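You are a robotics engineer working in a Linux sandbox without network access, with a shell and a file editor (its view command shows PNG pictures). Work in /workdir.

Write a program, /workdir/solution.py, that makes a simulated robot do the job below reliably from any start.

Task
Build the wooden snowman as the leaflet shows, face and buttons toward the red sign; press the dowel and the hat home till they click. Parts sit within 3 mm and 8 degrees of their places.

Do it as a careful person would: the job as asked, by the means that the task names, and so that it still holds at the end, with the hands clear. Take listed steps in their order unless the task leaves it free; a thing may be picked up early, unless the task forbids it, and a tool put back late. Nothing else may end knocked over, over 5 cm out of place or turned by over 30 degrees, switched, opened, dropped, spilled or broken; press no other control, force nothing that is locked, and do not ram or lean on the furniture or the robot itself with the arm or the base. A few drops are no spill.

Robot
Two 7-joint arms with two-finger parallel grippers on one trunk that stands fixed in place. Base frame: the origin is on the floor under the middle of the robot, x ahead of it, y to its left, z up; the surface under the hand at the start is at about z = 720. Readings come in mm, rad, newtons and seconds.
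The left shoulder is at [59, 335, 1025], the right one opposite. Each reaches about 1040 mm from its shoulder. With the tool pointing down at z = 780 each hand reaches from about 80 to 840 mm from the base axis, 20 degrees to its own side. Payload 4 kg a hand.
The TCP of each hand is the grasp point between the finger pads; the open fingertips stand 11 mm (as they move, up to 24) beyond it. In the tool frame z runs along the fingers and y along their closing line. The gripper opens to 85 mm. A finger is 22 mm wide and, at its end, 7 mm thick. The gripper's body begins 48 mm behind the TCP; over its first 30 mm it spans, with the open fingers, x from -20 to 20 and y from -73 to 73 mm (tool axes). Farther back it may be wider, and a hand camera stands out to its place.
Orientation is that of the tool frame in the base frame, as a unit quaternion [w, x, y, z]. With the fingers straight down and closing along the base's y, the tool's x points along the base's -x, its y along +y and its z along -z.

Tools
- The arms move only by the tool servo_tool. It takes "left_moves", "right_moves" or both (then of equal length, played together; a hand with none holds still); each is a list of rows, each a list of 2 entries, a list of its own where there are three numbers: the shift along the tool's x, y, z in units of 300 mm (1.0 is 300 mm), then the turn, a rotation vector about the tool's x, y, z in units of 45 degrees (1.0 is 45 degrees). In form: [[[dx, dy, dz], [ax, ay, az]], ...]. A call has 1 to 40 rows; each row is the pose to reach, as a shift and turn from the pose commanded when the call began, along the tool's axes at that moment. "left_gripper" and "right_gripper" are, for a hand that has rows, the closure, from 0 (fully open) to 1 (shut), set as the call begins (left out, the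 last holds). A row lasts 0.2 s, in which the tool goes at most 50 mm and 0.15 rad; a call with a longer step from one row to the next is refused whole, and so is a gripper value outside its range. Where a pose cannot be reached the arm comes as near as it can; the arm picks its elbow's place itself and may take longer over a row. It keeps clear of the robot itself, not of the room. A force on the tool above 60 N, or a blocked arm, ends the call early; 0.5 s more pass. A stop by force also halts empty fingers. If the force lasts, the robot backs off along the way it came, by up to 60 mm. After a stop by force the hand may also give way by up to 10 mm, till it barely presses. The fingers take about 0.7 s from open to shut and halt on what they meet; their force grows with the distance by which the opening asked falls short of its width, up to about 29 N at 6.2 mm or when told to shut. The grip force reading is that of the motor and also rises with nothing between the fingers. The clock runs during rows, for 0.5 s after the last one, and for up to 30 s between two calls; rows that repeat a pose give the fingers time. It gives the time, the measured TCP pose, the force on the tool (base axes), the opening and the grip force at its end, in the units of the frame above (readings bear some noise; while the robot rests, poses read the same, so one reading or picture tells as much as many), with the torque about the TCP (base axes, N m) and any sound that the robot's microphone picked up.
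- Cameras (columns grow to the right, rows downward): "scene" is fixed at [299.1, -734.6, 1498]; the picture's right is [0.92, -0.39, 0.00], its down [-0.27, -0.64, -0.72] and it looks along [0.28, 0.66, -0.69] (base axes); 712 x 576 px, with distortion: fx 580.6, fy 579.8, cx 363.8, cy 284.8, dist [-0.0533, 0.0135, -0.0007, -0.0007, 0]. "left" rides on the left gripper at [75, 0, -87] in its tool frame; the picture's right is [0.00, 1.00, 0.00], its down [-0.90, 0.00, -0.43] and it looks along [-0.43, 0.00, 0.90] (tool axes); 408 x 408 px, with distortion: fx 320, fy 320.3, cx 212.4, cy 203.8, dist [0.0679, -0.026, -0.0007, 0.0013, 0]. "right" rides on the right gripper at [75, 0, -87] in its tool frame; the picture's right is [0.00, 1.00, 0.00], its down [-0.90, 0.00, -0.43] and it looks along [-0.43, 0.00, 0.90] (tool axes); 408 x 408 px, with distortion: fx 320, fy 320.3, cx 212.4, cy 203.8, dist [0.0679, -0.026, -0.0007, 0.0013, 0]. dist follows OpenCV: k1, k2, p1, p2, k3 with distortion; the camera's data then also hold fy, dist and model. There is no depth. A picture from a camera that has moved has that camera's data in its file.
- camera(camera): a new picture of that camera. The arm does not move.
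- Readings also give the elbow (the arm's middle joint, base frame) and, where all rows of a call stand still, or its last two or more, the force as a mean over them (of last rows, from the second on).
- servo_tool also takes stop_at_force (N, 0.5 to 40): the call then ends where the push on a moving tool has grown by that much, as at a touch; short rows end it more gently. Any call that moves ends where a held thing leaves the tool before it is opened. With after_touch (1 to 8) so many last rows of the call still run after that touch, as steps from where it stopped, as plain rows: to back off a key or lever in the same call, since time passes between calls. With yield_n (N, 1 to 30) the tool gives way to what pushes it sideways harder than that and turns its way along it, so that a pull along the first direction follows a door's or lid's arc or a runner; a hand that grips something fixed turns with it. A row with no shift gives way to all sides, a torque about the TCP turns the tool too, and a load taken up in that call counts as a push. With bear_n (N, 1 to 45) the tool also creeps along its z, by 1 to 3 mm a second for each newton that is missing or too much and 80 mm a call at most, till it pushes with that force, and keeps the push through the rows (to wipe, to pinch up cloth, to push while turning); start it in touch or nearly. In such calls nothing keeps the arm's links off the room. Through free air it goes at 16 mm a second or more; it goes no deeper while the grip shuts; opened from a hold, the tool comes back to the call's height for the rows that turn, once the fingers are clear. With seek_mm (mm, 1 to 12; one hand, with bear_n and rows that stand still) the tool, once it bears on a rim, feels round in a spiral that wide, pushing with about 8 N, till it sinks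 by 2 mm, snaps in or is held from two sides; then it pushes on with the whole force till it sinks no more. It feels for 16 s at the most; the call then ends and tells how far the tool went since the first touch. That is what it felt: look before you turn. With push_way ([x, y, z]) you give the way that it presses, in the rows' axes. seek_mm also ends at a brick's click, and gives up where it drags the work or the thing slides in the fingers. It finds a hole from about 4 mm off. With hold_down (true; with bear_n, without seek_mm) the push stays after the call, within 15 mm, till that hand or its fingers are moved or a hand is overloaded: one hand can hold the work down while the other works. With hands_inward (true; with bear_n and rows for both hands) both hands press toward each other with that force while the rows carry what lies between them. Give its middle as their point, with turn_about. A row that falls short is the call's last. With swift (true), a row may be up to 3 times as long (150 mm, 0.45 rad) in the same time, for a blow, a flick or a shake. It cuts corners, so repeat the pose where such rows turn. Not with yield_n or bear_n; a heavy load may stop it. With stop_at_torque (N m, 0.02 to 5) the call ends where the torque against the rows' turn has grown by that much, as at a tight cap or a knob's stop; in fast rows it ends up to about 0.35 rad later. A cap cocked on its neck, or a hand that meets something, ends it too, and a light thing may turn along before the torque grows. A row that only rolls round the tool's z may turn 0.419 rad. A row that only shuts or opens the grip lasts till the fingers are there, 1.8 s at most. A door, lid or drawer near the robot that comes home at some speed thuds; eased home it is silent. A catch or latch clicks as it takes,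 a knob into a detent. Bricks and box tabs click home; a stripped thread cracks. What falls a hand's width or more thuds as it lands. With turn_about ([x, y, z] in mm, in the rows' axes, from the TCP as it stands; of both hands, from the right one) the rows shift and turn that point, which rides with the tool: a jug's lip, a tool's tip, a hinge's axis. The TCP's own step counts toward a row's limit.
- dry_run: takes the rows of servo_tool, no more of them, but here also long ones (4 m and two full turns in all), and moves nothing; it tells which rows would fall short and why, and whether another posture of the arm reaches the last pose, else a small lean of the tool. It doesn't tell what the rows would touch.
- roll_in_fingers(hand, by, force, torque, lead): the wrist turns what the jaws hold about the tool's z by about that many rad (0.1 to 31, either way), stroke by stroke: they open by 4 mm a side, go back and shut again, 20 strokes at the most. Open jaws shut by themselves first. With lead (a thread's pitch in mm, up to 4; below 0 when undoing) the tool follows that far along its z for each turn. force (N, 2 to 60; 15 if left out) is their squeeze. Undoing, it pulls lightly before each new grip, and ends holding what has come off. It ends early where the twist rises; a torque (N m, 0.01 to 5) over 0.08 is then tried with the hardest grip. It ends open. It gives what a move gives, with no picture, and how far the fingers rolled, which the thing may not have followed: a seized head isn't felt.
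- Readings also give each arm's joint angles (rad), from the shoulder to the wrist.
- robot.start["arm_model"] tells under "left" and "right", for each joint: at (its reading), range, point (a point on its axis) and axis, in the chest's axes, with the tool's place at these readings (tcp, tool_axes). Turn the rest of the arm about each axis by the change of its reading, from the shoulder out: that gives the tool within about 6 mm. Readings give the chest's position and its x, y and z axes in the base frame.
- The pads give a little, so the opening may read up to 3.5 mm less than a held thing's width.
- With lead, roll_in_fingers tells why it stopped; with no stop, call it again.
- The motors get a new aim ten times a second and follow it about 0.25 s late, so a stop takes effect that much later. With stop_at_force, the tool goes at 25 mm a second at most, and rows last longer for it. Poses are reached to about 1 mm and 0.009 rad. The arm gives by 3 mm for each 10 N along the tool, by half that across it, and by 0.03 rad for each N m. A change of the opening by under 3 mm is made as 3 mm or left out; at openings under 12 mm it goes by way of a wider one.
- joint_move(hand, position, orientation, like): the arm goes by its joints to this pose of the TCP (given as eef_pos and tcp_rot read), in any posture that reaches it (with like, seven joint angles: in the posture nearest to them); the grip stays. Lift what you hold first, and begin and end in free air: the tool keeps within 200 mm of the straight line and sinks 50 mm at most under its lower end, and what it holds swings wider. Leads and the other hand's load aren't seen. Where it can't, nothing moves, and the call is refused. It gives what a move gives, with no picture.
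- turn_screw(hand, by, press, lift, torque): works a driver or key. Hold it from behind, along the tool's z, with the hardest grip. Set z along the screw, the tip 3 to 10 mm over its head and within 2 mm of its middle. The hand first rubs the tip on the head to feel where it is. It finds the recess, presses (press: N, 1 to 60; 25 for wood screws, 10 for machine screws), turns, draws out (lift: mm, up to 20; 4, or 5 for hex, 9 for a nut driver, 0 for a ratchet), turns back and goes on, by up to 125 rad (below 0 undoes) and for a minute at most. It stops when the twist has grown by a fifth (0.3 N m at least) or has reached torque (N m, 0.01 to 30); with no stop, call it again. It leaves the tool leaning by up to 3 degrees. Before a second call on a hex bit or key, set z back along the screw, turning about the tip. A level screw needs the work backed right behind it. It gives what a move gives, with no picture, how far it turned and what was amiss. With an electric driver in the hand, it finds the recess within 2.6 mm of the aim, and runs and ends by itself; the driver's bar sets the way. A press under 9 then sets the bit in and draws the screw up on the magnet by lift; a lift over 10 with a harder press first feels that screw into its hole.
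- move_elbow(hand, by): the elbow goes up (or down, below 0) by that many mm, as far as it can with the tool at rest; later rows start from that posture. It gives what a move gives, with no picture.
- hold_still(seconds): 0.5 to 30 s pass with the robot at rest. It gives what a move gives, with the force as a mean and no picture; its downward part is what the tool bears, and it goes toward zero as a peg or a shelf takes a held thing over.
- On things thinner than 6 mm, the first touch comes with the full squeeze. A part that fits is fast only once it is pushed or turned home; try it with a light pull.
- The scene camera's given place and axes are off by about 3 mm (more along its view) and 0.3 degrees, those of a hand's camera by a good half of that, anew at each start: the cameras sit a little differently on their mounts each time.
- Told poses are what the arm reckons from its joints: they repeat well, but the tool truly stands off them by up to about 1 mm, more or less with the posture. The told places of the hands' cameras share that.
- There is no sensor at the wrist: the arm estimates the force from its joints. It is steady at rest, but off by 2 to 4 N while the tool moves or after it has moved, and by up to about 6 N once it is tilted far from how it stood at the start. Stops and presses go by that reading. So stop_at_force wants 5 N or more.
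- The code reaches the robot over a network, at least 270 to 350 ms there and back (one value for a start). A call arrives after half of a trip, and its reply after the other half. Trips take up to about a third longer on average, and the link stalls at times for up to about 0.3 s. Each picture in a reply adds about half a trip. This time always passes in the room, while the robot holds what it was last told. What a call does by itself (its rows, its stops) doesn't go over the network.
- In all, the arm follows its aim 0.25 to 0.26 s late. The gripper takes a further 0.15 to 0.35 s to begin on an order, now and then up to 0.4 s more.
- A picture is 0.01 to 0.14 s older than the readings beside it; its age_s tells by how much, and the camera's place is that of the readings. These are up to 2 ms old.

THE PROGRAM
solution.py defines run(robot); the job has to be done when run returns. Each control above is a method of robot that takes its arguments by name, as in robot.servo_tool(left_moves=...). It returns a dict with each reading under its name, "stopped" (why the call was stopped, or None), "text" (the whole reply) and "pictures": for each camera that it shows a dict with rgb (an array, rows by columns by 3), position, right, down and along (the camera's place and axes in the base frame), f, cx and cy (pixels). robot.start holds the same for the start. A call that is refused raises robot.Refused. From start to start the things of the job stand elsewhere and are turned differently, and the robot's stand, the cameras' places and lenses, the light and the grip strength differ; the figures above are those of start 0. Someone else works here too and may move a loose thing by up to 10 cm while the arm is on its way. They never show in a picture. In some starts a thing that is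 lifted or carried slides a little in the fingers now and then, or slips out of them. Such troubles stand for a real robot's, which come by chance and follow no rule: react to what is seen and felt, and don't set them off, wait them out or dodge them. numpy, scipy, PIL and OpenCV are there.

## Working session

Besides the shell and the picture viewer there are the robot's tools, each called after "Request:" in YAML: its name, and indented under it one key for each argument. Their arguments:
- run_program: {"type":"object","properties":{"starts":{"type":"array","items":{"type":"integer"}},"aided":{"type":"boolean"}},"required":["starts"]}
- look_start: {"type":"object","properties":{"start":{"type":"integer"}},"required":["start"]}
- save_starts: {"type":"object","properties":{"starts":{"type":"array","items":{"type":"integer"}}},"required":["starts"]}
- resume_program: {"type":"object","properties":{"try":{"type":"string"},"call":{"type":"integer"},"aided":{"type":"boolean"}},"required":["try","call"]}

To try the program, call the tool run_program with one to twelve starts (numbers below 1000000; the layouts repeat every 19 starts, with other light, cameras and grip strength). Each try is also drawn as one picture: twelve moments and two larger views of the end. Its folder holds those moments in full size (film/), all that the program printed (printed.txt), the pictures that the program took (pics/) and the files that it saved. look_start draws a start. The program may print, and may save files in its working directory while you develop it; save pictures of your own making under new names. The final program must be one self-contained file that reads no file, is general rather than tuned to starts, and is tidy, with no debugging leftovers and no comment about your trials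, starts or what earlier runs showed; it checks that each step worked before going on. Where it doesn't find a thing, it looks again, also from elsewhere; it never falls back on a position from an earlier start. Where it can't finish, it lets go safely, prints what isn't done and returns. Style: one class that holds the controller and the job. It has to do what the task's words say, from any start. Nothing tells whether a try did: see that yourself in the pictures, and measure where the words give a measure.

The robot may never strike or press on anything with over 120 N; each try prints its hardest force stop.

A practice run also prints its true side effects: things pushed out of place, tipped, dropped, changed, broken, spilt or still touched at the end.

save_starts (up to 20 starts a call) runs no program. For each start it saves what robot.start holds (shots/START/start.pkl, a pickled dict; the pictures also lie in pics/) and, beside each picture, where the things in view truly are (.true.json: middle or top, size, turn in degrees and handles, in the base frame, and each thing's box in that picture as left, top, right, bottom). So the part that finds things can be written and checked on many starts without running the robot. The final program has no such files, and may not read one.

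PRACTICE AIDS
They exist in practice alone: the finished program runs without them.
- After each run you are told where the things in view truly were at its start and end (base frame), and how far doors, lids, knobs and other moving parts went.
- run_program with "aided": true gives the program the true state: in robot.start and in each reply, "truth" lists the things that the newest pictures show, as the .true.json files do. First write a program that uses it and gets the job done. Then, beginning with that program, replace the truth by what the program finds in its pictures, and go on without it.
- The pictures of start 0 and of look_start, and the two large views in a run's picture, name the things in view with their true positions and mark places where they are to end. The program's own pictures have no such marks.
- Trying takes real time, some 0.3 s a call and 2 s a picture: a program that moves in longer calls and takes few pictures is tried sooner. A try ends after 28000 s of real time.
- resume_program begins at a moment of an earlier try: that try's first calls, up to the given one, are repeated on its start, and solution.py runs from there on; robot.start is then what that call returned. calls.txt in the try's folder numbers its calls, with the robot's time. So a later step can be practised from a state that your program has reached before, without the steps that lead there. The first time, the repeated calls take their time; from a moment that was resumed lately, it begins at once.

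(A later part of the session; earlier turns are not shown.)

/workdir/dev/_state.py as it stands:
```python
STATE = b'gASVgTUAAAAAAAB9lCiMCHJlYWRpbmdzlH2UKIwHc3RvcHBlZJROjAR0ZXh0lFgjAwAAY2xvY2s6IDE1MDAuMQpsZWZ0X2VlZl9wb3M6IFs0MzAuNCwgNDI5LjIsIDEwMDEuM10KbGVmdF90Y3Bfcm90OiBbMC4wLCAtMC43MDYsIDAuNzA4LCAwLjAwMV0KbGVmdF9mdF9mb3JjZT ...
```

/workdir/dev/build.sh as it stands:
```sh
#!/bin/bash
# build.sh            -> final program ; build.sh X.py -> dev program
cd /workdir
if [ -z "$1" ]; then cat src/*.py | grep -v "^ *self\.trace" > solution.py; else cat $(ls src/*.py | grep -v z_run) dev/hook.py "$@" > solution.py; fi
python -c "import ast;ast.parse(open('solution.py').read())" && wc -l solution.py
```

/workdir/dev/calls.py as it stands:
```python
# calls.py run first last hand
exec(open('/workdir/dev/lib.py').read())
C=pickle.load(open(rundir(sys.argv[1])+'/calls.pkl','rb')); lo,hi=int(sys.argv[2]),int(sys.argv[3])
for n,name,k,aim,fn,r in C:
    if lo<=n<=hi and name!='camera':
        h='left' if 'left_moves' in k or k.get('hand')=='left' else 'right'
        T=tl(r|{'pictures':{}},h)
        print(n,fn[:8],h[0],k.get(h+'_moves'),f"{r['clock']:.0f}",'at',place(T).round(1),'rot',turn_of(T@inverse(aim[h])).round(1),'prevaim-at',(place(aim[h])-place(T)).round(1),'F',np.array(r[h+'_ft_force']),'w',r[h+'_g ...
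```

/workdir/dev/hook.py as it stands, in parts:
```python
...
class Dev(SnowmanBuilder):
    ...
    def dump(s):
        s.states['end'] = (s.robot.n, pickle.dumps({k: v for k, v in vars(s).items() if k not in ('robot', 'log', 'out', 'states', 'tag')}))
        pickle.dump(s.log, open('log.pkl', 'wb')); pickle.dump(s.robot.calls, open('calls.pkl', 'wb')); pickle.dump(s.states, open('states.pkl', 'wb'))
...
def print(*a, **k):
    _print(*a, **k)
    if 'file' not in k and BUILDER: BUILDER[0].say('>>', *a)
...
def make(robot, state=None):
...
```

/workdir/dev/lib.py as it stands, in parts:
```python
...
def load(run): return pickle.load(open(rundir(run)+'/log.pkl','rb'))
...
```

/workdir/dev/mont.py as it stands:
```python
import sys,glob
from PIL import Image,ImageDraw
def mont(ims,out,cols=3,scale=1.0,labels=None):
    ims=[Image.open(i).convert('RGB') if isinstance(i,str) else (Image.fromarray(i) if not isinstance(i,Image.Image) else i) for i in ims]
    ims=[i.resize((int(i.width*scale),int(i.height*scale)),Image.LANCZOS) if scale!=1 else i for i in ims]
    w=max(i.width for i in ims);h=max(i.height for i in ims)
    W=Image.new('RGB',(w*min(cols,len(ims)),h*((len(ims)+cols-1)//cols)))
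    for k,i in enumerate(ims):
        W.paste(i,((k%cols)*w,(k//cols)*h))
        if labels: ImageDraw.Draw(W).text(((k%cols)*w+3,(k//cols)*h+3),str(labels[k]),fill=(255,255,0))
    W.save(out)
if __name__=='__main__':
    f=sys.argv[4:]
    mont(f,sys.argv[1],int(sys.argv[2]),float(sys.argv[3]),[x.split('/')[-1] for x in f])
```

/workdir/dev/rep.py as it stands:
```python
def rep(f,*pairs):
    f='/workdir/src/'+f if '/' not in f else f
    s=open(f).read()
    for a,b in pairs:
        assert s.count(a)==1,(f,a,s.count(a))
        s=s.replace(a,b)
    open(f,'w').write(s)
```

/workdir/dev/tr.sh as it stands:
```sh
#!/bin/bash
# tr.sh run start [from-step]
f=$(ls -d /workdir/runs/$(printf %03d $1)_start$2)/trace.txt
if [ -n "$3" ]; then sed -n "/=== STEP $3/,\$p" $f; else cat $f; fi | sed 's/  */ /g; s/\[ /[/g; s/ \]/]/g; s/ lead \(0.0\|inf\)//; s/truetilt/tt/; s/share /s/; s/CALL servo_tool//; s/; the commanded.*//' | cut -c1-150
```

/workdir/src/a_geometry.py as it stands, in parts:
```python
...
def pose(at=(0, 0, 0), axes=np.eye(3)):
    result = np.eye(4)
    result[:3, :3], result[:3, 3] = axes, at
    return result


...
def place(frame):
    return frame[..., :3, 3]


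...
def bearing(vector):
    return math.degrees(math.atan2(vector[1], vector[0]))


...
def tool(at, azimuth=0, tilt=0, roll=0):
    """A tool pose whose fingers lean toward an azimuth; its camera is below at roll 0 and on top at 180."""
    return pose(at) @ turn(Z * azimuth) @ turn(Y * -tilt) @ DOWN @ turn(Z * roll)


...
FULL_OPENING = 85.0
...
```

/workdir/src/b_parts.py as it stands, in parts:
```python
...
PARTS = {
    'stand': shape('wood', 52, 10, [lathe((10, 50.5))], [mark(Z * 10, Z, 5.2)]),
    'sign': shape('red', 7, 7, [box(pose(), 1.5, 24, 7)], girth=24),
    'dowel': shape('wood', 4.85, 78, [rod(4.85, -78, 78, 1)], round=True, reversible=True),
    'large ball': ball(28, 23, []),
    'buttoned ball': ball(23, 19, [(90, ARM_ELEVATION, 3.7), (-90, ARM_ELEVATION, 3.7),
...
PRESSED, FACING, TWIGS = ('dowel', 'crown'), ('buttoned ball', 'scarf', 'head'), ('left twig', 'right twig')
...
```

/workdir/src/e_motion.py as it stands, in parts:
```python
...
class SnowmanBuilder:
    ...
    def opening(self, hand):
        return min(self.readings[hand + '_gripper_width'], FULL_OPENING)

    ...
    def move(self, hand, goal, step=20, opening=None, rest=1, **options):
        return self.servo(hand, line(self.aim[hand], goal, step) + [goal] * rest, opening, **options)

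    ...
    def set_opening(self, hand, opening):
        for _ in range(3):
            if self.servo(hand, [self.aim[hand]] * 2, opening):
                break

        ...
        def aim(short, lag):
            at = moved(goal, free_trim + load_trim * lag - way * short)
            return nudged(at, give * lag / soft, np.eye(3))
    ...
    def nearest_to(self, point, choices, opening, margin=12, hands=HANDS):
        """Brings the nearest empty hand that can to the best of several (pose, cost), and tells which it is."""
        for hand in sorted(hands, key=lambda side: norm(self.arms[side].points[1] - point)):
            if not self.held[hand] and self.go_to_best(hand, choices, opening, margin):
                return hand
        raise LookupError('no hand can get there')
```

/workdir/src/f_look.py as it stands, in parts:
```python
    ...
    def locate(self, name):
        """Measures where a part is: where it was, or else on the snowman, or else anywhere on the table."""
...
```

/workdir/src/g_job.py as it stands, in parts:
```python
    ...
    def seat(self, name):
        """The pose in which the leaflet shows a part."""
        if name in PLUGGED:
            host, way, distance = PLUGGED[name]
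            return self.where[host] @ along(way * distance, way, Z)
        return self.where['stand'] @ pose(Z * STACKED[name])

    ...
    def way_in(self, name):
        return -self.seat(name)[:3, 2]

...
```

```bash
cd /workdir && cat dev/lib.py | head -70; cat > dev/truths.py <<'E'
exec(open('/workdir/dev/lib.py').read())
L=load(sys.argv[1]); lo,hi=int(sys.argv[2]),int(sys.argv[3]); names=sys.argv[4:]
for e in L:
    if lo<=e['n']<=hi:
        print(e['n'],e['tag'][:7],' | '.join(f"{t['name'][-5:]} {[int(v) for v in t['centre']]} {t['yaw']:.0f} t{t['tilt']}" for t in e['truth'] or [] if any(n in t['name'] for n in names)))
E
python dev/truths.py 48:52 0 110 stand head twig nose
```

```text
import pickle,glob,sys,time,json
for _f in sorted(glob.glob('/workdir/src/[a-d]_*.py')): exec(compile(open(_f).read(),_f,'exec'))
sys.path.insert(0,'/workdir/dev')
from mont import mont
np.set_printoptions(suppress=True,linewidth=200,precision=2)
def campose(p): return pose(p['position'],Rotation.from_matrix(np.column_stack([p['right'],p['down'],p['along']])).as_matrix())
def tl(r,h): return campose(r['pictures'][h])@inverse(MOUNT) if h+'_eef_pos' not in r else pose(r[h+'_eef_pos'],Rotation.from_quat(r[h+'_tcp_rot'],scalar_first=True).as_matrix())
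def oldviews(run):
    return {t:make_view(r['pictures'][c],c,tl(r,c),MOUNT,r.get(c+'_gripper_width',85),np.ones(3)) for t,c,r in pickle.load(open(glob.glob(f'/workdir/runs/{run}*')[0]+'/log.pkl','rb')) if c!='scene'}
def overlay(view,items,size=380,zoom=None,showfree=False):
    """items: (part,frame)"""
    P=[project(view,carried(T,outline(p,T,view)[0])) for p,T in items]
    A=np.concatenate(P); H,W=view.free.shape; A=A[(A>0).all(1)&(A<W).all(1)]
    if not len(A): A=np.array([[0,0],[W,H]])
    c=(A.min(0)+A.max(0))/2; z=zoom or size/(np.ptp(A,axis=0).max()+24)
    M=np.array([[z,0,size/2-z*c[0]],[0,z,size/2-z*c[1]]])
    src=view.image*(1 if not showfree else (0.6+0.4*view.free[...,None]))
    im=cv2.warpAffine(np.clip(src,0,255).astype(np.uint8),M,(size,size),flags=cv2.INTER_CUBIC)
    for p in P:
        for u in p@M[:,:2].T+M[:,2]: cv2.circle(im,tuple(int(x) for x in (u*16).round()),14,(0,255,0),-1,cv2.LINE_AA,4)
    return im
def rundir(run):
    run=str(run)
    if '/' in run: return run
    r,_,st=run.partition(':')
    if r=='-': r=sorted(glob.glob('/workdir/runs/*'))[-1].split('/')[-1][:3]
    return sorted(glob.glob(f'/workdir/runs/{int(r):03d}_start{st or "*"}'))[0]
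def load(run): return pickle.load(open(rundir(run)+'/log.pkl','rb'))
def mkview(e,mount=None):
    g=balance(e['pic']['rgb'],e['gains'])
    return make_view(e['pic'],e['hand'],e['tool'],e['mount'] if mount is None else mount,e['opening'],g)
def u8(a): return np.clip(a,0,255).astype(np.uint8)
NAMES={'large ball':'large ball','buttoned ball':'buttoned ball','felt scarf':'scarf','snowman head':'head','hat brim':'brim','carrot nose':'nose','long dowel':'dowel','hat crown':'crown','log stand':'stand'}
def truth_poses(truth):
    out={}
    for t in truth:
        c=np.array(t['centre'],float); n=NAMES.get(t['name'])
        if t['name']=='twig arm': n='left twig' if t['yaw']>0 else 'right twig'
        if n is None: continue
        T=pose(c)@turn(Z*(t['yaw']-90))
        if t['tilt']>170: T=T@turn(X*180)
        if n in('nose','left twig','right twig'): T=along(c,heading(t['yaw']),Z)
        if n=='stand': T[2,3]-=7; out['sign']=T@SIGN_AT
        if n=='brim': T[2,3]+=.5
        if n=='scarf': T=T@pose((4.5,2.5,0))
        out[n]=T
    return out
RUNS=['8:0']+[f'9:{k}' for k in (2,3,5,7,8,9,11,12,15,16,17)]
def alltruth(L):
    o={}
    for e in L: o={**truth_poses(e['truth']),**o}
    return o
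def builder(run, step='end'):
    exec(''.join(open(f).read() for f in sorted(glob.glob('/workdir/src/[e-y]_*.py'))), globals())
    n,blob=pickle.load(open(rundir(run)+'/states.pkl','rb'))[step]
    b=SnowmanBuilder.__new__(SnowmanBuilder); vars(b).update(pickle.loads(blob)); [vars(p).setdefault("wide_from",-p.half) for p,_ in b.rests.values()]; b.trace=lambda *a,**k:None; b.built=set(b.built); vars(b).setdefault('tried',[])
    return b
def at_call(run, n, step='end'):
    """an offline builder as it stood after call n (things as at the last picture before it)"""
    b=builder(run, step)
    for k,name,kw,aim,fn,r in pickle.load(open(rundir(run)+'/calls.pkl','rb')):
        if k<=n: b.readings.update(r)
    e=[e for e in load(run) if e['n']<=n][-1]
    b.where=dict(e['where']); b.built=set(e['built']); b.held={h:l and Record(**l) for h,l in e['held'].items()}
    b.aim={h:b.tool(h) for h in HANDS}
    b.trace_push=b.trace_plan=b.trace
    return b
def fake(b, verbose=True):
    """lets an offline builder move by the model's kinematics"""
    def put(hand, T, j):
2 inspect  head [644, -63, 854] -89 t0 |  nose [615, -64, 855] -176 t60 | g arm [646, -27, 828] 88 t25 | g arm [643, -100, 828] -92 t24 | stand [645, -63, 743] -90 t0
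5 inspect  head [644, -63, 854] -89 t0 |  nose [615, -64, 855] -176 t60 | g arm [646, -27, 828] 88 t25 | g arm [643, -100, 828] -92 t24 | stand [645, -63, 743] -90 t0
14 find_st  head [645, -59, 854] -83 t2 |  nose [617, -63, 854] -173 t59 | g arm [642, -23, 827] 96 t24 | g arm [650, -98, 829] -82 t30 | stand [648, -61, 743] -86 t0
16 inspect  head [645, -59, 854] -83 t2 |  nose [617, -63, 854] -173 t59 | g arm [642, -23, 827] 96 t24 | g arm [650, -98, 829] -82 t30 | stand [648, -61, 743] -86 t0
19 inspect  head [645, -59, 854] -83 t2 |  nose [617, -63, 854] -173 t59 | g arm [642, -23, 827] 96 t24 | g arm [650, -98, 829] -82 t30 | stand [648, -61, 743] -86 t0
23 inspect  head [645, -59, 854] -83 t2 |  nose [617, -63, 854] -173 t59 | g arm [642, -23, 827] 96 t24 | g arm [650, -98, 829] -82 t30 | stand [648, -61, 743] -86 t0
25 inspect  head [645, -59, 854] -83 t2 |  nose [617, -63, 854] -173 t59 | g arm [642, -23, 827] 96 t24 | g arm [650, -98, 829] -82 t30 | stand [648, -61, 743] -86 t0
27 inspect  head [645, -59, 854] -83 t2 |  nose [617, -63, 854] -173 t59 | g arm [642, -23, 827] 96 t24 | g arm [650, -98, 829] -82 t30 | stand [648, -61, 743] -86 t0
29 inspect  head [645, -59, 854] -83 t2 |  nose [617, -63, 854] -173 t59 | g arm [642, -23, 827] 96 t24 | g arm [650, -98, 829] -82 t30 | stand [648, -61, 743] -86 t0
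31 inspect  head [645, -59, 854] -83 t2 |  nose [617, -63, 854] -173 t59 | g arm [642, -23, 827] 96 t24 | g arm [650, -98, 829] -82 t30 | stand [648, -61, 743] -86 t0
35 inspect  head [645, -59, 854] -83 t2 |  nose [617, -63, 854] -173 t59 | g arm [642, -23, 827] 96 t24 | g arm [650, -98, 829] -82 t30 | stand [648, -61, 743] -86 t0
39 take  head [645, -59, 854] -83 t2 |  nose [617, -63, 854] -173 t59 | g arm [642, -23, 827] 96 t24 | g arm [650, -98, 829] -82 t30 | stand [648, -61, 743] -86 t0
49 find_st  head [645, -59, 854] -86 t1 |  nose [617, -62, 854] -174 t60 | g arm [643, -23, 827] 95 t24 | g arm [650, -98, 829] -82 t30 | stand [648, -61, 743] -87 t0
51 inspect  head [645, -59, 854] -86 t1 |  nose [617, -62, 854] -174 t60 | g arm [643, -23, 827] 95 t24 | g arm [650, -98, 829] -82 t30 | stand [648, -61, 743] -87 t0
55 inspect  head [645, -59, 854] -86 t1 |  nose [617, -62, 854] -174 t60 | g arm [643, -23, 827] 95 t24 | g arm [650, -98, 829] -82 t30 | stand [648, -61, 743] -87 t0
57 inspect  head [645, -59, 854] -86 t1 |  nose [617, -62, 854] -174 t60 | g arm [643, -23, 827] 95 t24 | g arm [650, -98, 829] -82 t30 | stand [648, -61, 743] -87 t0
60 inspect  head [645, -59, 854] -86 t1 |  nose [617, -62, 854] -174 t60 | g arm [643, -23, 827] 95 t24 | g arm [650, -98, 829] -82 t30 | stand [648, -61, 743] -87 t0
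69 find_st  head [646, -58, 854] -83 t2 |  nose [619, -61, 854] -174 t59 | g arm [643, -22, 827] 96 t24 | g arm [648, -97, 829] -88 t28 | stand [649, -60, 743] -86 t0
71 inspect  head [646, -58, 854] -83 t2 |  nose [619, -61, 854] -174 t59 | g arm [643, -22, 827] 96 t24 | g arm [648, -97, 829] -88 t28 | stand [649, -60, 743] -86 t0
73 inspect  head [646, -58, 854] -83 t2 |  nose [619, -61, 854] -174 t59 | g arm [643, -22, 827] 96 t24 | g arm [648, -97, 829] -88 t28 | stand [649, -60, 743] -86 t0
75 inspect  head [646, -58, 854] -83 t2 |  nose [619, -61, 854] -174 t59 | g arm [643, -22, 827] 96 t24 | g arm [648, -97, 829] -88 t28 | stand [649, -60, 743] -86 t0
77 inspect  head [646, -58, 854] -83 t2 |  nose [619, -61, 854] -174 t59 | g arm [643, -22, 827] 96 t24 | g arm [648, -97, 829] -88 t28 | stand [649, -60, 743] -86 t0
79 inspect  head [646, -58, 854] -83 t2 |  nose [619, -61, 854] -174 t59 | g arm [643, -22, 827] 96 t24 | g arm [648, -97, 829] -88 t28 | stand [649, -60, 743] -86 t0
82 inspect  head [646, -58, 854] -83 t2 |  nose [619, -61, 854] -174 t59 | g arm [643, -22, 827] 96 t24 | g arm [648, -97, 829] -88 t28 | stand [649, -60, 743] -86 t0
84 inspect  head [646, -58, 854] -83 t2 |  nose [619, -61, 854] -174 t59 | g arm [643, -22, 827] 96 t24 | g arm [648, -97, 829] -88 t28 | stand [649, -60, 743] -86 t0
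88 inspect  head [646, -58, 854] -83 t2 |  nose [619, -61, 854] -174 t59 | g arm [643, -22, 827] 96 t24 | g arm [648, -97, 829] -88 t28 | stand [649, -60, 743] -86 t0
90 inspect  head [646, -58, 854] -83 t2 |  nose [619, -61, 854] -174 t59 | g arm [643, -22, 827] 96 t24 | g arm [648, -97, 829] -88 t28 | stand [649, -60, 743] -86 t0
93 inspect  head [646, -58, 854] -83 t2 |  nose [619, -61, 854] -174 t59 | g arm [643, -22, 827] 96 t24 | g arm [648, -97, 829] -88 t28 | stand [649, -60, 743] -86 t0
95 inspect  head [646, -58, 854] -83 t2 |  nose [619, -61, 854] -174 t59 | g arm [643, -22, 827] 96 t24 | g arm [648, -97, 829] -88 t28 | stand [649, -60, 743] -86 t0
97 inspect  head [646, -58, 854] -83 t2 |  nose [619, -61, 854] -174 t59 | g arm [643, -22, 827] 96 t24 | g arm [648, -97, 829] -88 t28 | stand [649, -60, 743] -86 t0
99 inspect  head [646, -58, 854] -83 t2 |  nose [619, -61, 854] -174 t59 | g arm [643, -22, 827] 96 t24 | g arm [648, -97, 829] -88 t28 | stand [649, -60, 743] -86 t0
101 inspect  head [646, -58, 854] -83 t2 |  nose [619, -61, 854] -174 t59 | g arm [643, -22, 827] 96 t24 | g arm [648, -97, 829] -88 t28 | stand [649, -60, 743] -86 t0
103 inspect  head [646, -58, 854] -83 t2 |  nose [619, -61, 854] -174 t59 | g arm [643, -22, 827] 96 t24 | g arm [648, -97, 829] -88 t28 | stand [649, -60, 743] -86 t0
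107 inspect  head [646, -58, 854] -83 t2 |  nose [619, -61, 854] -174 t59 | g arm [643, -22, 827] 96 t24 | g arm [648, -97, 829] -88 t28 | stand [649, -60, 743] -86 t0
```

```bash
cd /workdir && cat > dev/x9.py <<'E'
TRIES = 4
def run(robot):
    b = make(robot, STATE)
    def show(tag):
        r = robot.camera(camera='scene')
        cv2.imwrite(f'scene_{tag}.png', r['pictures']['scene']['rgb'][..., ::-1])
        print(tag, ' | '.join(f"{t['name'][-5:]} {[int(v) for v in t['centre']]} {t['yaw']:.0f} t{t['tilt']}" for t in r['truth'] if any(n in t['name'] for n in ('stand', 'head', 'twig', 'nose', 'brim'))))
    try:
        b.locate('nose')
        show('0')
        self = b
        way = self.way_in('nose')
        back = place(self.where['head']) + way * PARTS['head'].radius
        span, now = ((back - place(frame)) @ way + PARTS['nose'].half for frame in (self.seat('nose'), self.where['nose']))
        middle = back - way * now / 2
        choices = [(tool(middle, bearing(way) + side * 90, tilt, roll) @ pose(-Z * 68), abs(tilt - 85) + 20 * (roll == 0))
                   for side in (1, -1) for tilt in (45, 50) for roll in (180, 0)]
        hand = self.nearest_to(middle, choices, FULL_OPENING, 5)
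        show('1')
        start = self.aim[hand]
        print(start, span, now)
        for k in (30, 45, 60):
            self.move(hand, start @ pose(Z * k), step=10)
            show(f'2_{k}')
        for w in (76, 70, 66, span - 5):
            self.set_opening(hand, w)
            show(f'3_{w:.0f}'); print(self.opening(hand))
        self.set_opening(hand, FULL_OPENING)
        show('4')
        self.move(hand, start, step=12)
        show('5')
    finally:
        b.dump()
E
dev/build.sh dev/_state.py dev/x9.py
```

```text
2058 solution.py
```

Request:
resume_program:
  try: "047_start52"
  call: 705
  aided: true

```text
start 52: the program ran to its end; ended at 1540 s after 26 calls; force stops 0; side effects: none; picture: runs/049_start52/film.png
truly, at the start (base frame, mm): large ball middle [666.0, 128.0, 749.0], turned 78.0 degrees; buttoned ball middle [595.0, -299.0, 745.0], turned 8.0 degrees; felt scarf middle [513.0, 346.0, 730.0], turned -103.0 degrees; snowman head middle [637.0, 40.0, 742.0], turned -105.0 degrees; hat brim middle [705.0, -285.0, 737.0], turned -90.0 degrees; carrot nose middle [585.0, 205.0, 742.0], turned 180.0 degrees; twig arm middle [565.0, 297.0, 742.0], turned 90.0 degrees; twig arm middle [575.0, -397.0, 742.0], turned -90.0 degrees; long dowel middle [715.0, -185.0, 804.0], turned -180.0 degrees; hat crown middle [677.0, -346.0, 739.0], turned -74.0 degrees; log stand middle [645.0, -65.0, 743.0], turned -90.0 degrees; snowman project board middle [625.0, -65.0, 738.0], turned -90.0 degrees
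truly, at the end (base frame, mm): large ball middle [646.0, -62.0, 769.0], turned 138.0 degrees; buttoned ball middle [645.0, -61.0, 811.0], turned -88.0 degrees; felt scarf middle [649.0, -58.0, 834.0], turned -88.0 degrees; snowman head middle [644.0, -61.0, 854.0], turned -88.0 degrees; hat brim middle [642.0, -60.0, 873.0], turned -37.0 degrees; carrot nose middle [617.0, -62.0, 853.0], turned -177.0 degrees; twig arm middle [643.0, -24.0, 827.0], turned 93.0 degrees; twig arm middle [646.0, -98.0, 828.0], turned -88.0 degrees; hat crown middle [642.0, -60.0, 888.0], turned -40.0 degrees; log stand middle [646.0, -62.0, 743.0], turned -88.0 degrees; snowman project board middle [625.0, -65.0, 738.0], turned -90.0 degrees; snowman leaflet middle [917.0, -9.0, 853.0], turned -97.0 degrees
0  head [644, -63, 854] -89 t0 |  brim [644, -63, 872] -34 t0 |  nose [615, -64, 855] -176 t60 | g arm [646, -27, 828] 88 t25 | g arm [643, -100, 828] -92 t24 | stand [645, -63, 743] -90 t0
1  head [644, -63, 854] -89 t0 |  brim [644, -63, 872] -34 t0 |  nose [615, -64, 855] -176 t60 | g arm [646, -27, 828] 88 t25 | g arm [643, -100, 828] -92 t24 | stand [645, -63, 743] -90 t0
[[  -0.01    1.     -0.01  629.73]
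 [   0.64    0.01    0.77 -115.48]
 [   0.77    0.     -0.64  897.71]
 [   0.      0.      0.      1.  ]] 65.99999999975097 67.27540629814837
2_30  head [644, -63, 854] -89 t0 |  brim [644, -63, 872] -34 t0 |  nose [615, -64, 855] -176 t60 | g arm [646, -27, 828] 88 t25 | g arm [643, -100, 828] -92 t24 | stand [645, -63, 743] -90 t0
2_45  head [644, -63, 854] -89 t0 |  brim [644, -63, 872] -34 t0 |  nose [615, -64, 855] -176 t60 | g arm [646, -27, 828] 88 t25 | g arm [643, -100, 828] -92 t24 | stand [645, -63, 743] -90 t0
2_60  head [644, -63, 854] -89 t0 |  brim [644, -63, 872] -34 t0 |  nose [615, -64, 855] -176 t60 | g arm [646, -27, 828] 88 t25 | g arm [643, -100, 828] -92 t24 | stand [645, -63, 743] -90 t0
3_76  head [644, -63, 854] -89 t0 |  brim [644, -63, 872] -34 t0 |  nose [615, -64, 855] -176 t60 | g arm [646, -27, 828] 88 t25 | g arm [643, -100, 828] -92 t24 | stand [645, -63, 743] -90 t0
76.5
3_70  head [643, -63, 854] -89 t0 |  brim [642, -62, 872] -35 t0 |  nose [614, -64, 854] -177 t60 | g arm [645, -27, 828] 88 t24 | g arm [642, -100, 828] -92 t25 | stand [645, -63, 743] -90 t0
70.4
3_66  head [643, -62, 854] -90 t2 |  brim [640, -62, 873] -33 t2 |  nose [615, -63, 854] -179 t60 | g arm [643, -26, 828] 92 t24 | g arm [644, -99, 828] -90 t25 | stand [645, -63, 743] -90 t0
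66.4
3_61  head [644, -60, 854] -88 t2 |  brim [641, -60, 873] -37 t2 |  nose [616, -62, 854] -177 t60 | g arm [643, -24, 828] 93 t24 | g arm [646, -97, 828] -88 t25 | stand [646, -62, 743] -88 t0
65.6
4  head [644, -61, 854] -88 t2 |  brim [642, -60, 873] -37 t2 |  nose [617, -62, 853] -177 t59 | g arm [643, -24, 827] 93 t24 | g arm [646, -98, 828] -88 t25 | stand [646, -62, 743] -88 t0
5  head [644, -61, 854] -88 t2 |  brim [642, -60, 873] -37 t2 |  nose [617, -62, 853] -177 t59 | g arm [643, -24, 827] 93 t24 | g arm [646, -98, 828] -88 t25 | stand [646, -62, 743] -88 t0
```

```bash
cd /workdir && python - <<'E'
exec(open('/workdir/dev/rep.py').read())
rep('g_job.py',
('''        middle = back - way * now / 2
        choices = [(tool(middle, bearing(way) + side * 90, tilt, roll) @ pose(-Z * 68), abs(tilt - 85) + 20 * (roll == 0))
                   for side in (1, -1) for tilt in ((45, 50) if self.built & set(TWIGS) else (80, 85, 90)) for roll in (180, 0)]
''','''        middle = back - way * now / 2
        tilts = (72, 69) if self.built & set(TWIGS) else (85, 80, 90)
        choices = [(tool(middle - Z * (90 - tilt) / 8, bearing(way) + side * 90, tilt, roll) @ pose(-Z * 69),
                    abs(tilt - tilts[0]) + 20 * (roll == 0)) for side in (1, -1) for tilt in tilts for roll in (180, 0)]
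'''))
s=open('/workdir/dev/x9.py').read()
a=s.index("        choices = [(tool(middle"); b=s.index("        hand = self.nearest_to")
s=s[:a]+'''        tilts = (72, 69)
        choices = [(tool(middle - Z * (90 - tilt) / 8, bearing(way) + side * 90, tilt, roll) @ pose(-Z * 69),
                    abs(tilt - tilts[0]) + 20 * (roll == 0)) for side in (1, -1) for tilt in tilts for roll in (180, 0)]
'''+s[b:]
open('/workdir/dev/x9.py','w').write(s)
E
dev/build.sh dev/_state.py dev/x9.py
```

```text
2060 solution.py
```

Request:
resume_program:
  try: "047_start52"
  call: 705
  aided: true

```text
start 52: the program ran to its end; ended at 1543 s after 26 calls; force stops 0; side effects: none; picture: runs/050_start52/film.png
truly, at the start (base frame, mm): large ball middle [666.0, 128.0, 749.0], turned 78.0 degrees; buttoned ball middle [595.0, -299.0, 745.0], turned 8.0 degrees; felt scarf middle [513.0, 346.0, 730.0], turned -103.0 degrees; snowman head middle [637.0, 40.0, 742.0], turned -105.0 degrees; hat brim middle [705.0, -285.0, 737.0], turned -90.0 degrees; carrot nose middle [585.0, 205.0, 742.0], turned 180.0 degrees; twig arm middle [565.0, 297.0, 742.0], turned 90.0 degrees; twig arm middle [575.0, -397.0, 742.0], turned -90.0 degrees; long dowel middle [715.0, -185.0, 804.0], turned -180.0 degrees; hat crown middle [677.0, -346.0, 739.0], turned -74.0 degrees; log stand middle [645.0, -65.0, 743.0], turned -90.0 degrees; snowman project board middle [625.0, -65.0, 738.0], turned -90.0 degrees
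truly, at the end (base frame, mm): large ball middle [645.0, -63.0, 769.0], turned 137.0 degrees; buttoned ball middle [644.0, -64.0, 811.0], turned -92.0 degrees; felt scarf middle [648.0, -60.0, 834.0], turned -89.0 degrees; snowman head middle [644.0, -63.0, 854.0], turned -89.0 degrees; hat brim middle [644.0, -63.0, 872.0], turned -33.0 degrees; carrot nose middle [616.0, -63.0, 854.0], turned -179.0 degrees; twig arm middle [645.0, -27.0, 828.0], turned 88.0 degrees; twig arm middle [642.0, -100.0, 828.0], turned -93.0 degrees; hat crown middle [643.0, -63.0, 888.0], turned -42.0 degrees; log stand middle [645.0, -63.0, 743.0], turned -90.0 degrees; snowman project board middle [625.0, -65.0, 738.0], turned -90.0 degrees; snowman leaflet middle [917.0, -9.0, 853.0], turned -97.0 degrees
0  head [644, -63, 854] -89 t0 |  brim [644, -63, 872] -34 t0 |  nose [615, -64, 855] -176 t60 | g arm [646, -27, 828] 88 t25 | g arm [643, -100, 828] -92 t24 | stand [645, -63, 743] -90 t0
1  head [644, -63, 854] -89 t0 |  brim [644, -63, 872] -34 t0 |  nose [615, -64, 855] -176 t60 | g arm [646, -27, 828] 88 t25 | g arm [643, -100, 828] -92 t24 | stand [645, -63, 743] -90 t0
[[   0.     -1.     -0.01  629.93]
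 [  -0.31   -0.01    0.95 -129.01]
 [  -0.95    0.     -0.31  873.07]
 [   0.      0.      0.      1.  ]] 65.99999999975097 67.12269096601891
2_30  head [644, -63, 854] -89 t0 |  brim [644, -63, 872] -34 t0 |  nose [615, -64, 855] -176 t60 | g arm [646, -27, 828] 88 t25 | g arm [643, -100, 828] -92 t24 | stand [645, -63, 743] -90 t0
2_45  head [644, -63, 854] -89 t0 |  brim [644, -63, 872] -34 t0 |  nose [615, -64, 855] -176 t60 | g arm [646, -27, 828] 88 t25 | g arm [643, -100, 828] -92 t24 | stand [645, -63, 743] -90 t0
2_60  head [644, -63, 854] -89 t0 |  brim [644, -63, 872] -34 t0 |  nose [615, -64, 855] -176 t60 | g arm [646, -27, 828] 88 t25 | g arm [643, -100, 828] -92 t24 | stand [645, -63, 743] -90 t0
3_76  head [644, -63, 854] -89 t0 |  brim [644, -63, 872] -34 t0 |  nose [615, -64, 855] -176 t60 | g arm [646, -27, 828] 88 t25 | g arm [643, -100, 828] -92 t24 | stand [645, -63, 743] -90 t0
76.5
3_70  head [644, -63, 854] -89 t0 |  brim [644, -63, 872] -34 t0 |  nose [615, -64, 855] -176 t60 | g arm [646, -27, 828] 88 t25 | g arm [643, -100, 828] -92 t24 | stand [645, -63, 743] -90 t0
70.4
3_66  head [643, -63, 854] -89 t0 |  brim [643, -63, 873] -34 t0 |  nose [616, -64, 854] -179 t60 | g arm [645, -27, 828] 88 t25 | g arm [642, -100, 828] -93 t25 | stand [645, -63, 743] -90 t0
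66.4
3_61  head [643, -63, 854] -88 t1 |  brim [643, -63, 873] -33 t1 |  nose [616, -63, 854] -179 t59 | g arm [645, -27, 828] 88 t25 | g arm [642, -100, 827] -93 t24 | stand [645, -63, 743] -90 t0
65.6
4  head [644, -63, 854] -89 t0 |  brim [644, -63, 872] -33 t0 |  nose [616, -63, 854] -179 t60 | g arm [645, -27, 828] 88 t25 | g arm [642, -100, 828] -93 t24 | stand [645, -63, 743] -90 t0
5  head [644, -63, 854] -89 t0 |  brim [644, -63, 872] -33 t0 |  nose [616, -63, 854] -179 t60 | g arm [645, -27, 828] 88 t25 | g arm [642, -100, 828] -93 t24 | stand [645, -63, 743] -90 t0
```

```bash
cd /workdir && dev/tr.sh 47 66 "large ball" | sed -n '1,/=== DONE large/p' | grep -v REFUSED; python dev/calls.py 47:66 138 170 | cut -c1-150; echo; dev/tr.sh 47 68 scarf | sed -n '1,/=== DONE scarf/p'
```

```text
[101 193s] === STEP large ball
[103 196s] inspect large ball r 1 [694.6 -110.5 748.7] az 0.0 tilt 0.9 s1.00 lead 2.0 err [-0.4 0.5 -0.3] yaw -104.0 tt 0
[105 200s] inspect large ball r 2 [694.6 -110.9 748.9] az -0.0 tilt 0.9 s1.00 lead 3.4 err [-0.4 0.1 -0.1] yaw -104.0 tt 0
[105 200s] PLAN large ball left cost 31 pick az -90 tilt 60 camaz -90 put az 0 tilt 60 camaz 0 [595. -65. 769.] yaw 90 grip [0. 0. 8.2]
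[109 212s] take large ball l 1 [695.1 -111. 749.] az -0.0 tilt 0.0 s0.98 err [0.1 0. -0.] yaw -104.0 tt 0
[114 219s]  stopped in row 4 (left hand): the held thing left the tool
[114 222s] >> large ball: the large ball slipped out of the fingers
[120 235s] inspect large ball r 1 [588.7 -65.4 768.5] az -0.8 tilt 0.2 s0.52 lead 9.1 err [-107.3 46.6 19.5] yaw -101.8 tt 0
[123 243s] inspect large ball r 2 [591.9 -69. 770.2] az 0.8 tilt 0.1 s0.47 lead 9.1 err [-104.1 43. 21.2] yaw -100.2 tt 0
[134 270s] inspect large ball r 1 [696. -111.4 748.7] az -0.1 tilt 0.9 s1.00 lead 2.0 err [0. 0.6 -0.3] yaw -101.1 tt 0
[137 279s] inspect large ball r 2 [696.1 -111.4 748.8] az -0.2 tilt 0.7 s1.00 lead 3.5 err [0.1 0.6 -0.2] yaw -101.2 tt 0
[137 279s] PLAN large ball right cost 32 pick az 60 tilt 60 camaz 60 put az -30 tilt 60 camaz -30 [595. -65. 769.] yaw -90 grip [0. -0. 8.2]
[141 291s] take large ball r 1 [695.9 -111.3 749.] az -0.2 tilt 0.0 s0.97 err [-0.1 0.7 -0.] yaw -101.2 tt 0
[162 316s] >> large ball: there is no free way to the snowman with the large ball
[164 320s] see_load large ball r 1 [560.5 -218.9 774.9] az 0.1 tilt 0.8 s1.00 err [-0.5 0.1 -0.1] yaw -99.9 tt 0
[176 338s] inspect large ball r 1 [560.1 -219.9 748.3] az -0.3 tilt 1.1 s1.00 lead 2.0 err [0.1 0.1 -0.7] yaw -100.3 tt 0
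[178 344s] inspect large ball r 2 [559.9 -220.1 749.1] az -0.1 tilt 0.3 s0.76 lead 3.5 err [-0.1 -0.1 0.1] yaw -100.1 tt 0
[178 344s] PLAN large ball left cost 25 pick az 15 tilt 60 camaz 15 put az -15 tilt 60 camaz -15 [595. -65. 769.] yaw -30 grip [-0. -0. 8.2]
[182 357s] take large ball l 1 [561.2 -220.3 749.] az -0.1 tilt 0.0 s1.00 err [1.2 -0.3 0.] yaw -100.1 tt 0
[189 368s] see_load large ball l 1 [534.6 -111.6 920.4] az -29.9 tilt 0.6 s1.00 err [-0.4 -0.6 0.4] yaw -99.9 tt 0
[189 368s] see_host stand l 1 [594.3 -65. 736.] az -179.9 tilt 0.0 s1.00 err [-0.7 0. -0.] yaw 0.1 tt 0
[189 368s] see_host dowel l 1 [595.1 -65.1 809.3] az 179.9 tilt 0.4 s1.00 err [0.1 -0.1 0.3] yaw -90.1 tt 0
[198 381s] pushed large ball short -0.3 clicks 1
[203 391s] pushed large ball short -141.4 clicks 1
[211 413s] inspect large ball r 1 [593.7 -63.7 770.] az 0.3 tilt 0.1 s0.95 lead 9.4 err [0.7 0.3 1.] yaw -69.7 tt 0
[213 419s] inspect large ball r 2 [593.4 -63.6 770.] az 0.1 tilt 0.5 s0.96 lead 9.4 err [0.4 0.4 1.] yaw -69.9 tt 0
[213 419s] === DONE large ball
138 <genexpr l 10 284 at [ 429.9  429.7 1000.4] rot [-13.1  23.   59. ] prevaim-at [ 129.6 -339.7   64.8] F [0.4 1.5 0.7] w 85.3 0.1
139 ready_fi r 2 286 at [ 697.2 -143.4  815.5] rot [ 0.2 -0.2  0. ] prevaim-at [-0.4 -0.8 -1.2] F [-2.3 -0.2  1.2] w 72.4 0.1
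140 take r 20 291 at [ 671.1 -154.   778.8] rot [ 63.6  64.7 -79. ] prevaim-at [25.7  9.8 35.5] F [-3.6  0.6  0.2] w 72.4 0.0
142 take r 5 293 at [ 688.2 -123.1  758.1] rot [ 0.3 -0.  -0.1] prevaim-at [-17.4 -31.8  20. ] F [-2.5  0.2  1.4] w 72.4 0.1
143 push r 2 294 at [ 691.8 -120.1  755.7] rot [ 0.3 -0.2 -0.1] prevaim-at [-3.2 -4.1  1.9] F [-1.9  0.5  1.4] w 72.4 0.1
144 push r 2 295 at [ 693.2 -117.2  753.6] rot [ 0.3 -0.2 -0.1] prevaim-at [-1.9 -4.   0.8] F [-1.9  0.3  1.2] w 72.4 0.1
145 grip r 2 297 at [ 692.9 -117.3  753.8] rot [ 0.3 -0.2 -0.1] prevaim-at [-0.3 -1.1 -1.7] F [-2.2  0.   1.6] w 55.6 58.9
146 carry r 4 299 at [ 693.3 -117.7  778.5] rot [ 0.3 -0.2 -0.1] prevaim-at [ -0.7  -0.7 -26.4] F [-2.5  0.6 -0.4] w 55.6 58.5
147 <genexpr r 12 302 at [ 692.5 -118.7 1061.2] rot [ 0.3 -0.2 -0.1] prevaim-at [   0.1    0.3 -284.1] F [-2.9  1.4  0.4] w 55.6 58.6
149 <genexpr r 2 304 at [ 692.6 -118.7 1061.1] rot [ 0.3 -0.2 -0.1] prevaim-at [ 0.   0.3 -1.1] F [-3.1  1.4  0.4] w 55.6 58.6
151 <genexpr r 2 306 at [ 692.6 -118.7 1061.1] rot [ 0.3 -0.2 -0.1] prevaim-at [ 0.   0.3 -1.1] F [-3.   1.4  0.4] w 55.6 58.1
153 <genexpr r 2 308 at [ 692.6 -118.7 1061.1] rot [ 0.3 -0.2 -0.1] prevaim-at [ 0.   0.3 -1.1] F [-3.   1.5  0.3] w 55.6 58.8
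155 <genexpr r 2 310 at [ 692.6 -118.7 1061.1] rot [ 0.3 -0.2 -0.1] prevaim-at [ 0.   0.3 -1.1] F [-3.   1.5  0.4] w 55.6 58.3
157 <genexpr r 2 312 at [ 692.6 -118.7 1061.1] rot [ 0.3 -0.2 -0.1] prevaim-at [ 0.   0.3 -1.1] F [-3.   1.4  0.4] w 55.6 58.0
159 <genexpr r 2 314 at [ 692.6 -118.7 1061.1] rot [ 0.3 -0.2 -0.1] prevaim-at [ 0.   0.3 -1.1] F [-3.1  1.4  0.4] w 55.6 58.4
161 <genexpr r 2 316 at [ 692.6 -118.7 1061.1] rot [ 0.3 -0.2 -0.1] prevaim-at [ 0.   0.3 -1.1] F [-3.1  1.4  0.4] w 55.6 58.7
163 <genexpr r 13 320 at [ 557.  -224.8  779.4] rot [ 0.4 -0.2  0.1] prevaim-at [135.6 106.4 280.6] F [-3.6  0.1  1.2] w 55.6 58.8
165 push r 2 322 at [ 556.7 -225.9  773.3] rot [-0.4  0.2  0.2] prevaim-at [-0.1  0.1  5.5] F [-2.3  1.1  1.7] w 55.6 58.5
166 push r 2 323 at [ 556.9 -226.1  767. ] rot [ 0.2 -0.2  0.1] prevaim-at [-0.8 -0.8  5.8] F [-3.2  0.7  1.4] w 55.6 58.8
167 push r 2 324 at [ 556.3 -225.6  761.1] rot [ 0.2 -0.3  0.3] prevaim-at [-0.3 -1.3  5.7] F [-2.5  0.5  0.1] w 55.6 58.5
168 push r 2 325 at [ 556.6 -225.7  755.4] rot [ 0.2 -0.3  0.3] prevaim-at [-0.7 -1.   5.4] F [-1.9  1.6  0. ] w 55.6 58.3
169 push r 2 326 at [ 556.6 -225.8  753.8] rot [ 0.3 -0.3  0.1] prevaim-at [-0.6 -1.1  1. ] F [-2.1  1.3  1.7] w 55.6 58.4
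170 draw_bac r 2 328 at [ 556.3 -226.1  753.1] rot [ 0.3 -0.2  0.2] prevaim-at [-0.4 -0.8 -0.4] F [-2.6  1.3  0.5] w 72.9 0.1

[175 352s] === STEP scarf
[178 357s] inspect scarf l 1 [474.4 294.9 729.5] az 33.1 tilt 0.5 s0.91 err [2.4 4.9 -0.5] yaw 0.1 tt 0
[181 365s] inspect scarf l 2 [474.4 294.9 729.7] az 32.8 tilt 0.6 s0.91 err [2.4 4.9 -0.3] yaw -0.2 tt 0
[183 368s] inspect left twig l 1 [515.5 297.5 742.3] az -30.0 tilt 89.9 s0.92 err [0.5 0.5 0.3] yaw 0.0 tt 0
[185 371s] inspect left twig l 2 [515.2 297.3 741.4] az 22.8 tilt 90.2 s0.92 err [0.2 0.3 -0.6] yaw 0.2 tt 0
[185 371s] PLAN scarf left cost 33 pick az -142 tilt 5 camaz -142 put az 5 tilt 5 camaz 5 [594. -66. 834.] yaw 180 grip [-5. -0. 20.1]
[188 379s] take scarf l 1 [474.9 294.8 729.9] az 33.2 tilt 0.0 s0.96 err [2.9 4.8 -0.1] yaw 0.2 tt 0
[194 388s] >> scarf: the fingers missed the scarf
[199 397s] inspect scarf l 1 [473.4 294.9 729.5] az 31.2 tilt 2.8 s0.92 err [2.4 4.9 -0.5] yaw -0.8 tt 0
[201 401s] inspect scarf l 2 [473.7 295.1 728.9] az 31.4 tilt 2.2 s0.89 err [2.7 5.1 -1.1] yaw -0.6 tt 0
[203 403s] inspect left twig l 1 [515.3 296.7 742.7] az 92.9 tilt 91.2 s0.86 err [0.3 -0.3 0.7] yaw -0.1 tt 0
[205 407s] inspect left twig l 2 [515.3 297.2 741.7] az 167.6 tilt 90.1 s0.89 err [0.3 0.2 -0.3] yaw -0.0 tt 0
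[205 407s] PLAN scarf left cost 35 pick az -118 tilt 0 camaz 36 put az -176 tilt 0 camaz -176 [594. -66. 834.] yaw 179 grip [-0. 0. 19.6]
[209 419s] take scarf l 1 [473.6 294.8 729.9] az 31.4 tilt 0.0 s0.99 err [2.6 4.8 -0.1] yaw -0.6 tt 0
[217 434s] see_load scarf l 1 [604.7 -30.7 902.6] az 179.6 tilt 1.2 s0.82 err [-5.3 -3.7 0.6] yaw -0.4 tt 1
[217 434s] see_host stand l 1 [594.1 -66.8 736.] az 179.3 tilt 0.0 s1.00 err [-0.9 -0.8 0.] yaw -0.7 tt 0
[217 434s] see_host dowel l 1 [594.2 -66.1 810.] az -0.4 tilt 0.6 s1.00 err [0.2 -0.1 0.] yaw 88.6 tt 0
[227 446s] see_load scarf l 1 [592.8 -66. 886.1] az 179.3 tilt 0.6 s0.93 err [-5.2 -3. 0.1] yaw 0.3 tt 2
[227 446s] pushed scarf short 0.1 clicks 1
[231 452s] pushed scarf short -57.8 clicks 1
[238 470s] inspect scarf r 1 [594.6 -67.3 832.9] az 177.7 tilt 1.6 s0.86 err [-4.4 -3.3 -1.1] yaw -1.3 tt 0
[240 474s] inspect scarf r 2 [594.5 -67. 833.5] az 179.2 tilt 0.6 s0.77 err [-4.5 -3. -0.5] yaw 0.2 tt 0
[240 474s] === DONE scarf
```

```bash
cd /workdir && dev/tr.sh 47 55 brim | sed -n '1,/=== DONE brim/p'; dev/tr.sh 47 72 brim | sed -n '1,/=== DONE brim/p'; dev/tr.sh 47 57 crown | sed -n '1,/=== DONE crown/p'
```

```text
[283 565s] === STEP brim
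[285 570s] inspect brim r 1 [654.8 -285.9 738.3] az 0.0 tilt 1.0 s0.87 err [-0.2 -0.9 1.3] yaw -180.0 tt 0
[287 572s] inspect brim r 2 [654.7 -286. 738.] az 0.8 tilt 1.0 s0.85 err [-0.3 -1. 1.] yaw -179.2 tt 0
[287 572s] PLAN brim right cost 14 pick az -19 tilt 0 camaz -119 put az 29 tilt 0 camaz 29 [595. -66. 872.] yaw 149 grip [0. -0. 11.2]
[290 580s] take brim r 1 [654.6 -285.4 737.5] az 0.8 tilt 0.0 s0.89 err [-0.4 -0.4 0.5] yaw -179.2 tt 0
[297 595s] see_load brim r 1 [568.8 -54.1 922.7] az 148.8 tilt 0.7 s0.91 err [-2.2 -1.1 -2.3] yaw 175.8 tt 2
[297 595s] see_host stand r 1 [595.6 -65.9 736.] az 178.9 tilt 0.0 s0.98 err [0.6 0.1 0.] yaw -0.1 tt 0
[297 595s] see_host dowel r 1 [594.2 -66.7 810.] az 0.2 tilt 0.2 s0.91 err [-0.8 -0.7 -0.] yaw 91.2 tt 1
[306 608s] pushed brim short 3.3 clicks 1
[309 610s] see_load brim r 1 [570.1 -66.4 920.3] az 149.1 tilt 0.9 s0.89 err [-1.9 -1.4 -1.7] yaw 176.1 tt 1
[309 610s] see_host stand r 1 [595.7 -66.1 736.] az 178.9 tilt 0.0 s0.97 err [0.7 -0.1 0.] yaw -0.1 tt 0
[309 610s] see_host dowel r 1 [595.1 -66. 810.] az -0.0 tilt 0.5 s0.94 err [0.1 0. -0.] yaw 91.0 tt 0
[318 623s] pushed brim short 4.0 clicks 1
[321 626s] see_load brim r 1 [570.3 -65.7 920.3] az 149.1 tilt 0.2 s0.88 err [-1.7 -0.7 -0.7] yaw 176.1 tt 0
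[321 626s] see_host stand r 1 [595.6 -66.2 736.] az 178.9 tilt 0.0 s0.97 err [0.6 -0.2 0.] yaw -0.1 tt 0
[321 626s] see_host dowel r 1 [595. -66. 810.] az -0.0 tilt 0.5 s0.86 err [0. -0. 0.] yaw 91.0 tt 0
[330 638s] pushed brim short -0.5 clicks 1
[333 641s] pushed brim short -18.0 clicks 1
[340 656s] inspect brim r 1 [598.2 -64.9 873.3] az 148.4 tilt 0.9 s0.92 err [1.2 0.1 1.3] yaw 175.4 tt 1
[342 660s] inspect brim r 2 [597.3 -65. 873.9] az 151.4 tilt 0.3 s0.87 err [0.3 -0. 1.9] yaw 178.4 tt 1
[342 660s] === DONE brim
[358 762s] === STEP brim
[360 767s] inspect brim r 1 [655. -234.5 737.5] az -0.2 tilt 1.3 s0.84 err [-0. 0.5 0.5] yaw 179.8 tt 0
[362 770s] inspect brim r 2 [654.9 -234.7 737.1] az 1.3 tilt 0.6 s0.85 err [-0.1 0.3 0.1] yaw -178.7 tt 0
[362 770s] PLAN brim right cost 14 pick az 25 tilt 0 camaz 31 put az 29 tilt 0 camaz 29 [595. -18. 872.] yaw -1 grip [-0. 0. 11.2]
[365 776s] take brim r 1 [655.1 -234.6 737.5] az 1.3 tilt 0.0 s0.85 err [0.1 0.4 0.5] yaw -178.7 tt 0
[372 790s] see_load brim r 1 [570.5 -6.2 925.7] az -0.5 tilt 0.7 s0.82 err [-1.5 -0.2 -2.3] yaw -175.5 tt 0
[372 790s] see_host stand r 1 [594.5 -17.2 736.] az 179.5 tilt 0.0 s0.98 err [-0.5 0.8 0.] yaw 0.5 tt 0
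[372 790s] see_host dowel r 1 [593.7 -17.6 810.] az 0.3 tilt 0.6 s0.85 err [-0.3 0.4 -0.] yaw 88.3 tt 0
[382 804s] pushed brim short 3.3 clicks 1
[385 808s] see_load brim r 1 [569.9 -5.2 920.7] az -0.4 tilt 0.6 s0.81 err [-1.1 -0.2 -1.3] yaw -175.4 tt 1
[385 808s] see_host stand r 1 [595. -17.4 736.] az 179.5 tilt 0.0 s0.98 err [-0. 0.6 0.] yaw 0.5 tt 0
[385 808s] see_host dowel r 1 [593.8 -17.1 810.] az -0.0 tilt 0.0 s0.94 err [-0.2 0.9 0.] yaw 88.0 tt 0
[395 822s] pushed brim short 4.4 clicks 1
[398 826s] see_load brim r 1 [569.2 -5.4 920.5] az -0.5 tilt 0.1 s0.82 err [-1.8 -0.4 -1.5] yaw -175.5 tt 0
[398 826s] see_host stand r 1 [594.8 -17.7 736.] az 179.5 tilt 0.0 s0.98 err [-0.2 0.3 0.] yaw 0.5 tt 0
[398 826s] see_host dowel r 1 [593.5 -18.2 810.] az 0.0 tilt 0.4 s0.89 err [-0.5 0.8 -0.] yaw 88.0 tt 1
[407 839s] pushed brim short -0.1 clicks 1
[410 843s] pushed brim short -17.9 clicks 1
[417 858s] inspect brim r 1 [596.7 -16.7 873.2] az -0.4 tilt 0.6 s0.94 err [0.7 1.3 1.2] yaw -175.4 tt 0
[419 863s] inspect brim r 2 [595.4 -16.8 872.8] az -0.1 tilt 1.2 s0.60 err [-0.6 1.2 0.8] yaw -175.1 tt 0
[419 863s] === DONE brim
[300 613s] === STEP crown
[302 618s] inspect crown r 1 [597.9 -404.6 738.3] az 0.3 tilt 1.9 s0.89 err [-1.1 -1.6 -0.7] yaw 156.3 tt 0
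[304 621s] inspect crown r 2 [598.9 -403. 740.1] az -1.2 tilt 2.1 s0.91 err [-0.1 0. 1.1] yaw 154.8 tt 0
[304 621s] PLAN crown right cost 23 pick az -165 tilt 0 camaz 14 put az 45 tilt 0 camaz 45 [595. -65. 888.] yaw 30 grip [-0. -0. 12.]
[307 628s] take crown r 1 [598.7 -403. 739.] az -1.2 tilt 0.0 s1.00 err [-0.3 -0. 0.] yaw 154.8 tt 0
[314 640s] see_load crown r 1 [570.7 -64.4 911.4] az 29.8 tilt 0.9 s1.00 err [-0.3 0.6 0.4] yaw 154.8 tt 0
[314 640s] see_host stand r 1 [594.8 -64.8 736.] az 179.8 tilt 0.0 s0.99 err [-0.2 1.2 0.] yaw -0.2 tt 0
[314 640s] see_host dowel r 1 [594.7 -64.6 810.] az -0.4 tilt 0.4 s0.91 err [-0.3 1.4 -0.] yaw 89.6 tt 0
[324 653s] pushed crown short 5.5 clicks 1
[327 656s] see_load crown r 1 [571.3 -52.5 931.1] az 29.8 tilt 0.5 s0.98 err [-0.7 -0.5 0.1] yaw 154.8 tt 1
[327 656s] see_host stand r 1 [594.5 -65.3 736.] az 179.8 tilt 0.0 s1.00 err [-0.5 0.7 0.] yaw -0.2 tt 0
[327 656s] see_host dowel r 1 [593.6 -65.6 810.] az -0.0 tilt 0.2 s0.97 err [-0.4 0.4 -0.] yaw 90.0 tt 0
[337 669s] pushed crown short 5.2 clicks 1
[340 672s] see_load crown r 1 [605.6 -89.7 931.2] az 29.8 tilt 0.6 s0.95 err [-1.4 0.3 -0.8] yaw 154.8 tt 1
[340 672s] see_host stand r 1 [594.7 -65.2 736.] az 179.8 tilt 0.0 s1.00 err [-0.3 0.8 0.] yaw -0.2 tt 0
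[340 672s] see_host dowel r 1 [593.8 -65.6 810.] az -0.0 tilt 0.3 s0.97 err [-0.2 0.4 -0.] yaw 90.0 tt 1
[349 683s] pushed crown short -0.2 clicks 1
[353 687s]  None ['heard: snap']
[354 689s] pushed crown short -13.1 clicks 2
[361 703s] inspect crown r 1 [595.9 -64.8 889.2] az 27.2 tilt 1.0 s0.88 err [-0.1 0.2 0.2] yaw 152.2 tt 0
[363 708s] inspect crown r 2 [595.1 -64.8 889.5] az 27.8 tilt 0.8 s0.89 err [-0.9 0.2 0.5] yaw 152.8 tt 0
[363 708s] === DONE crown
```

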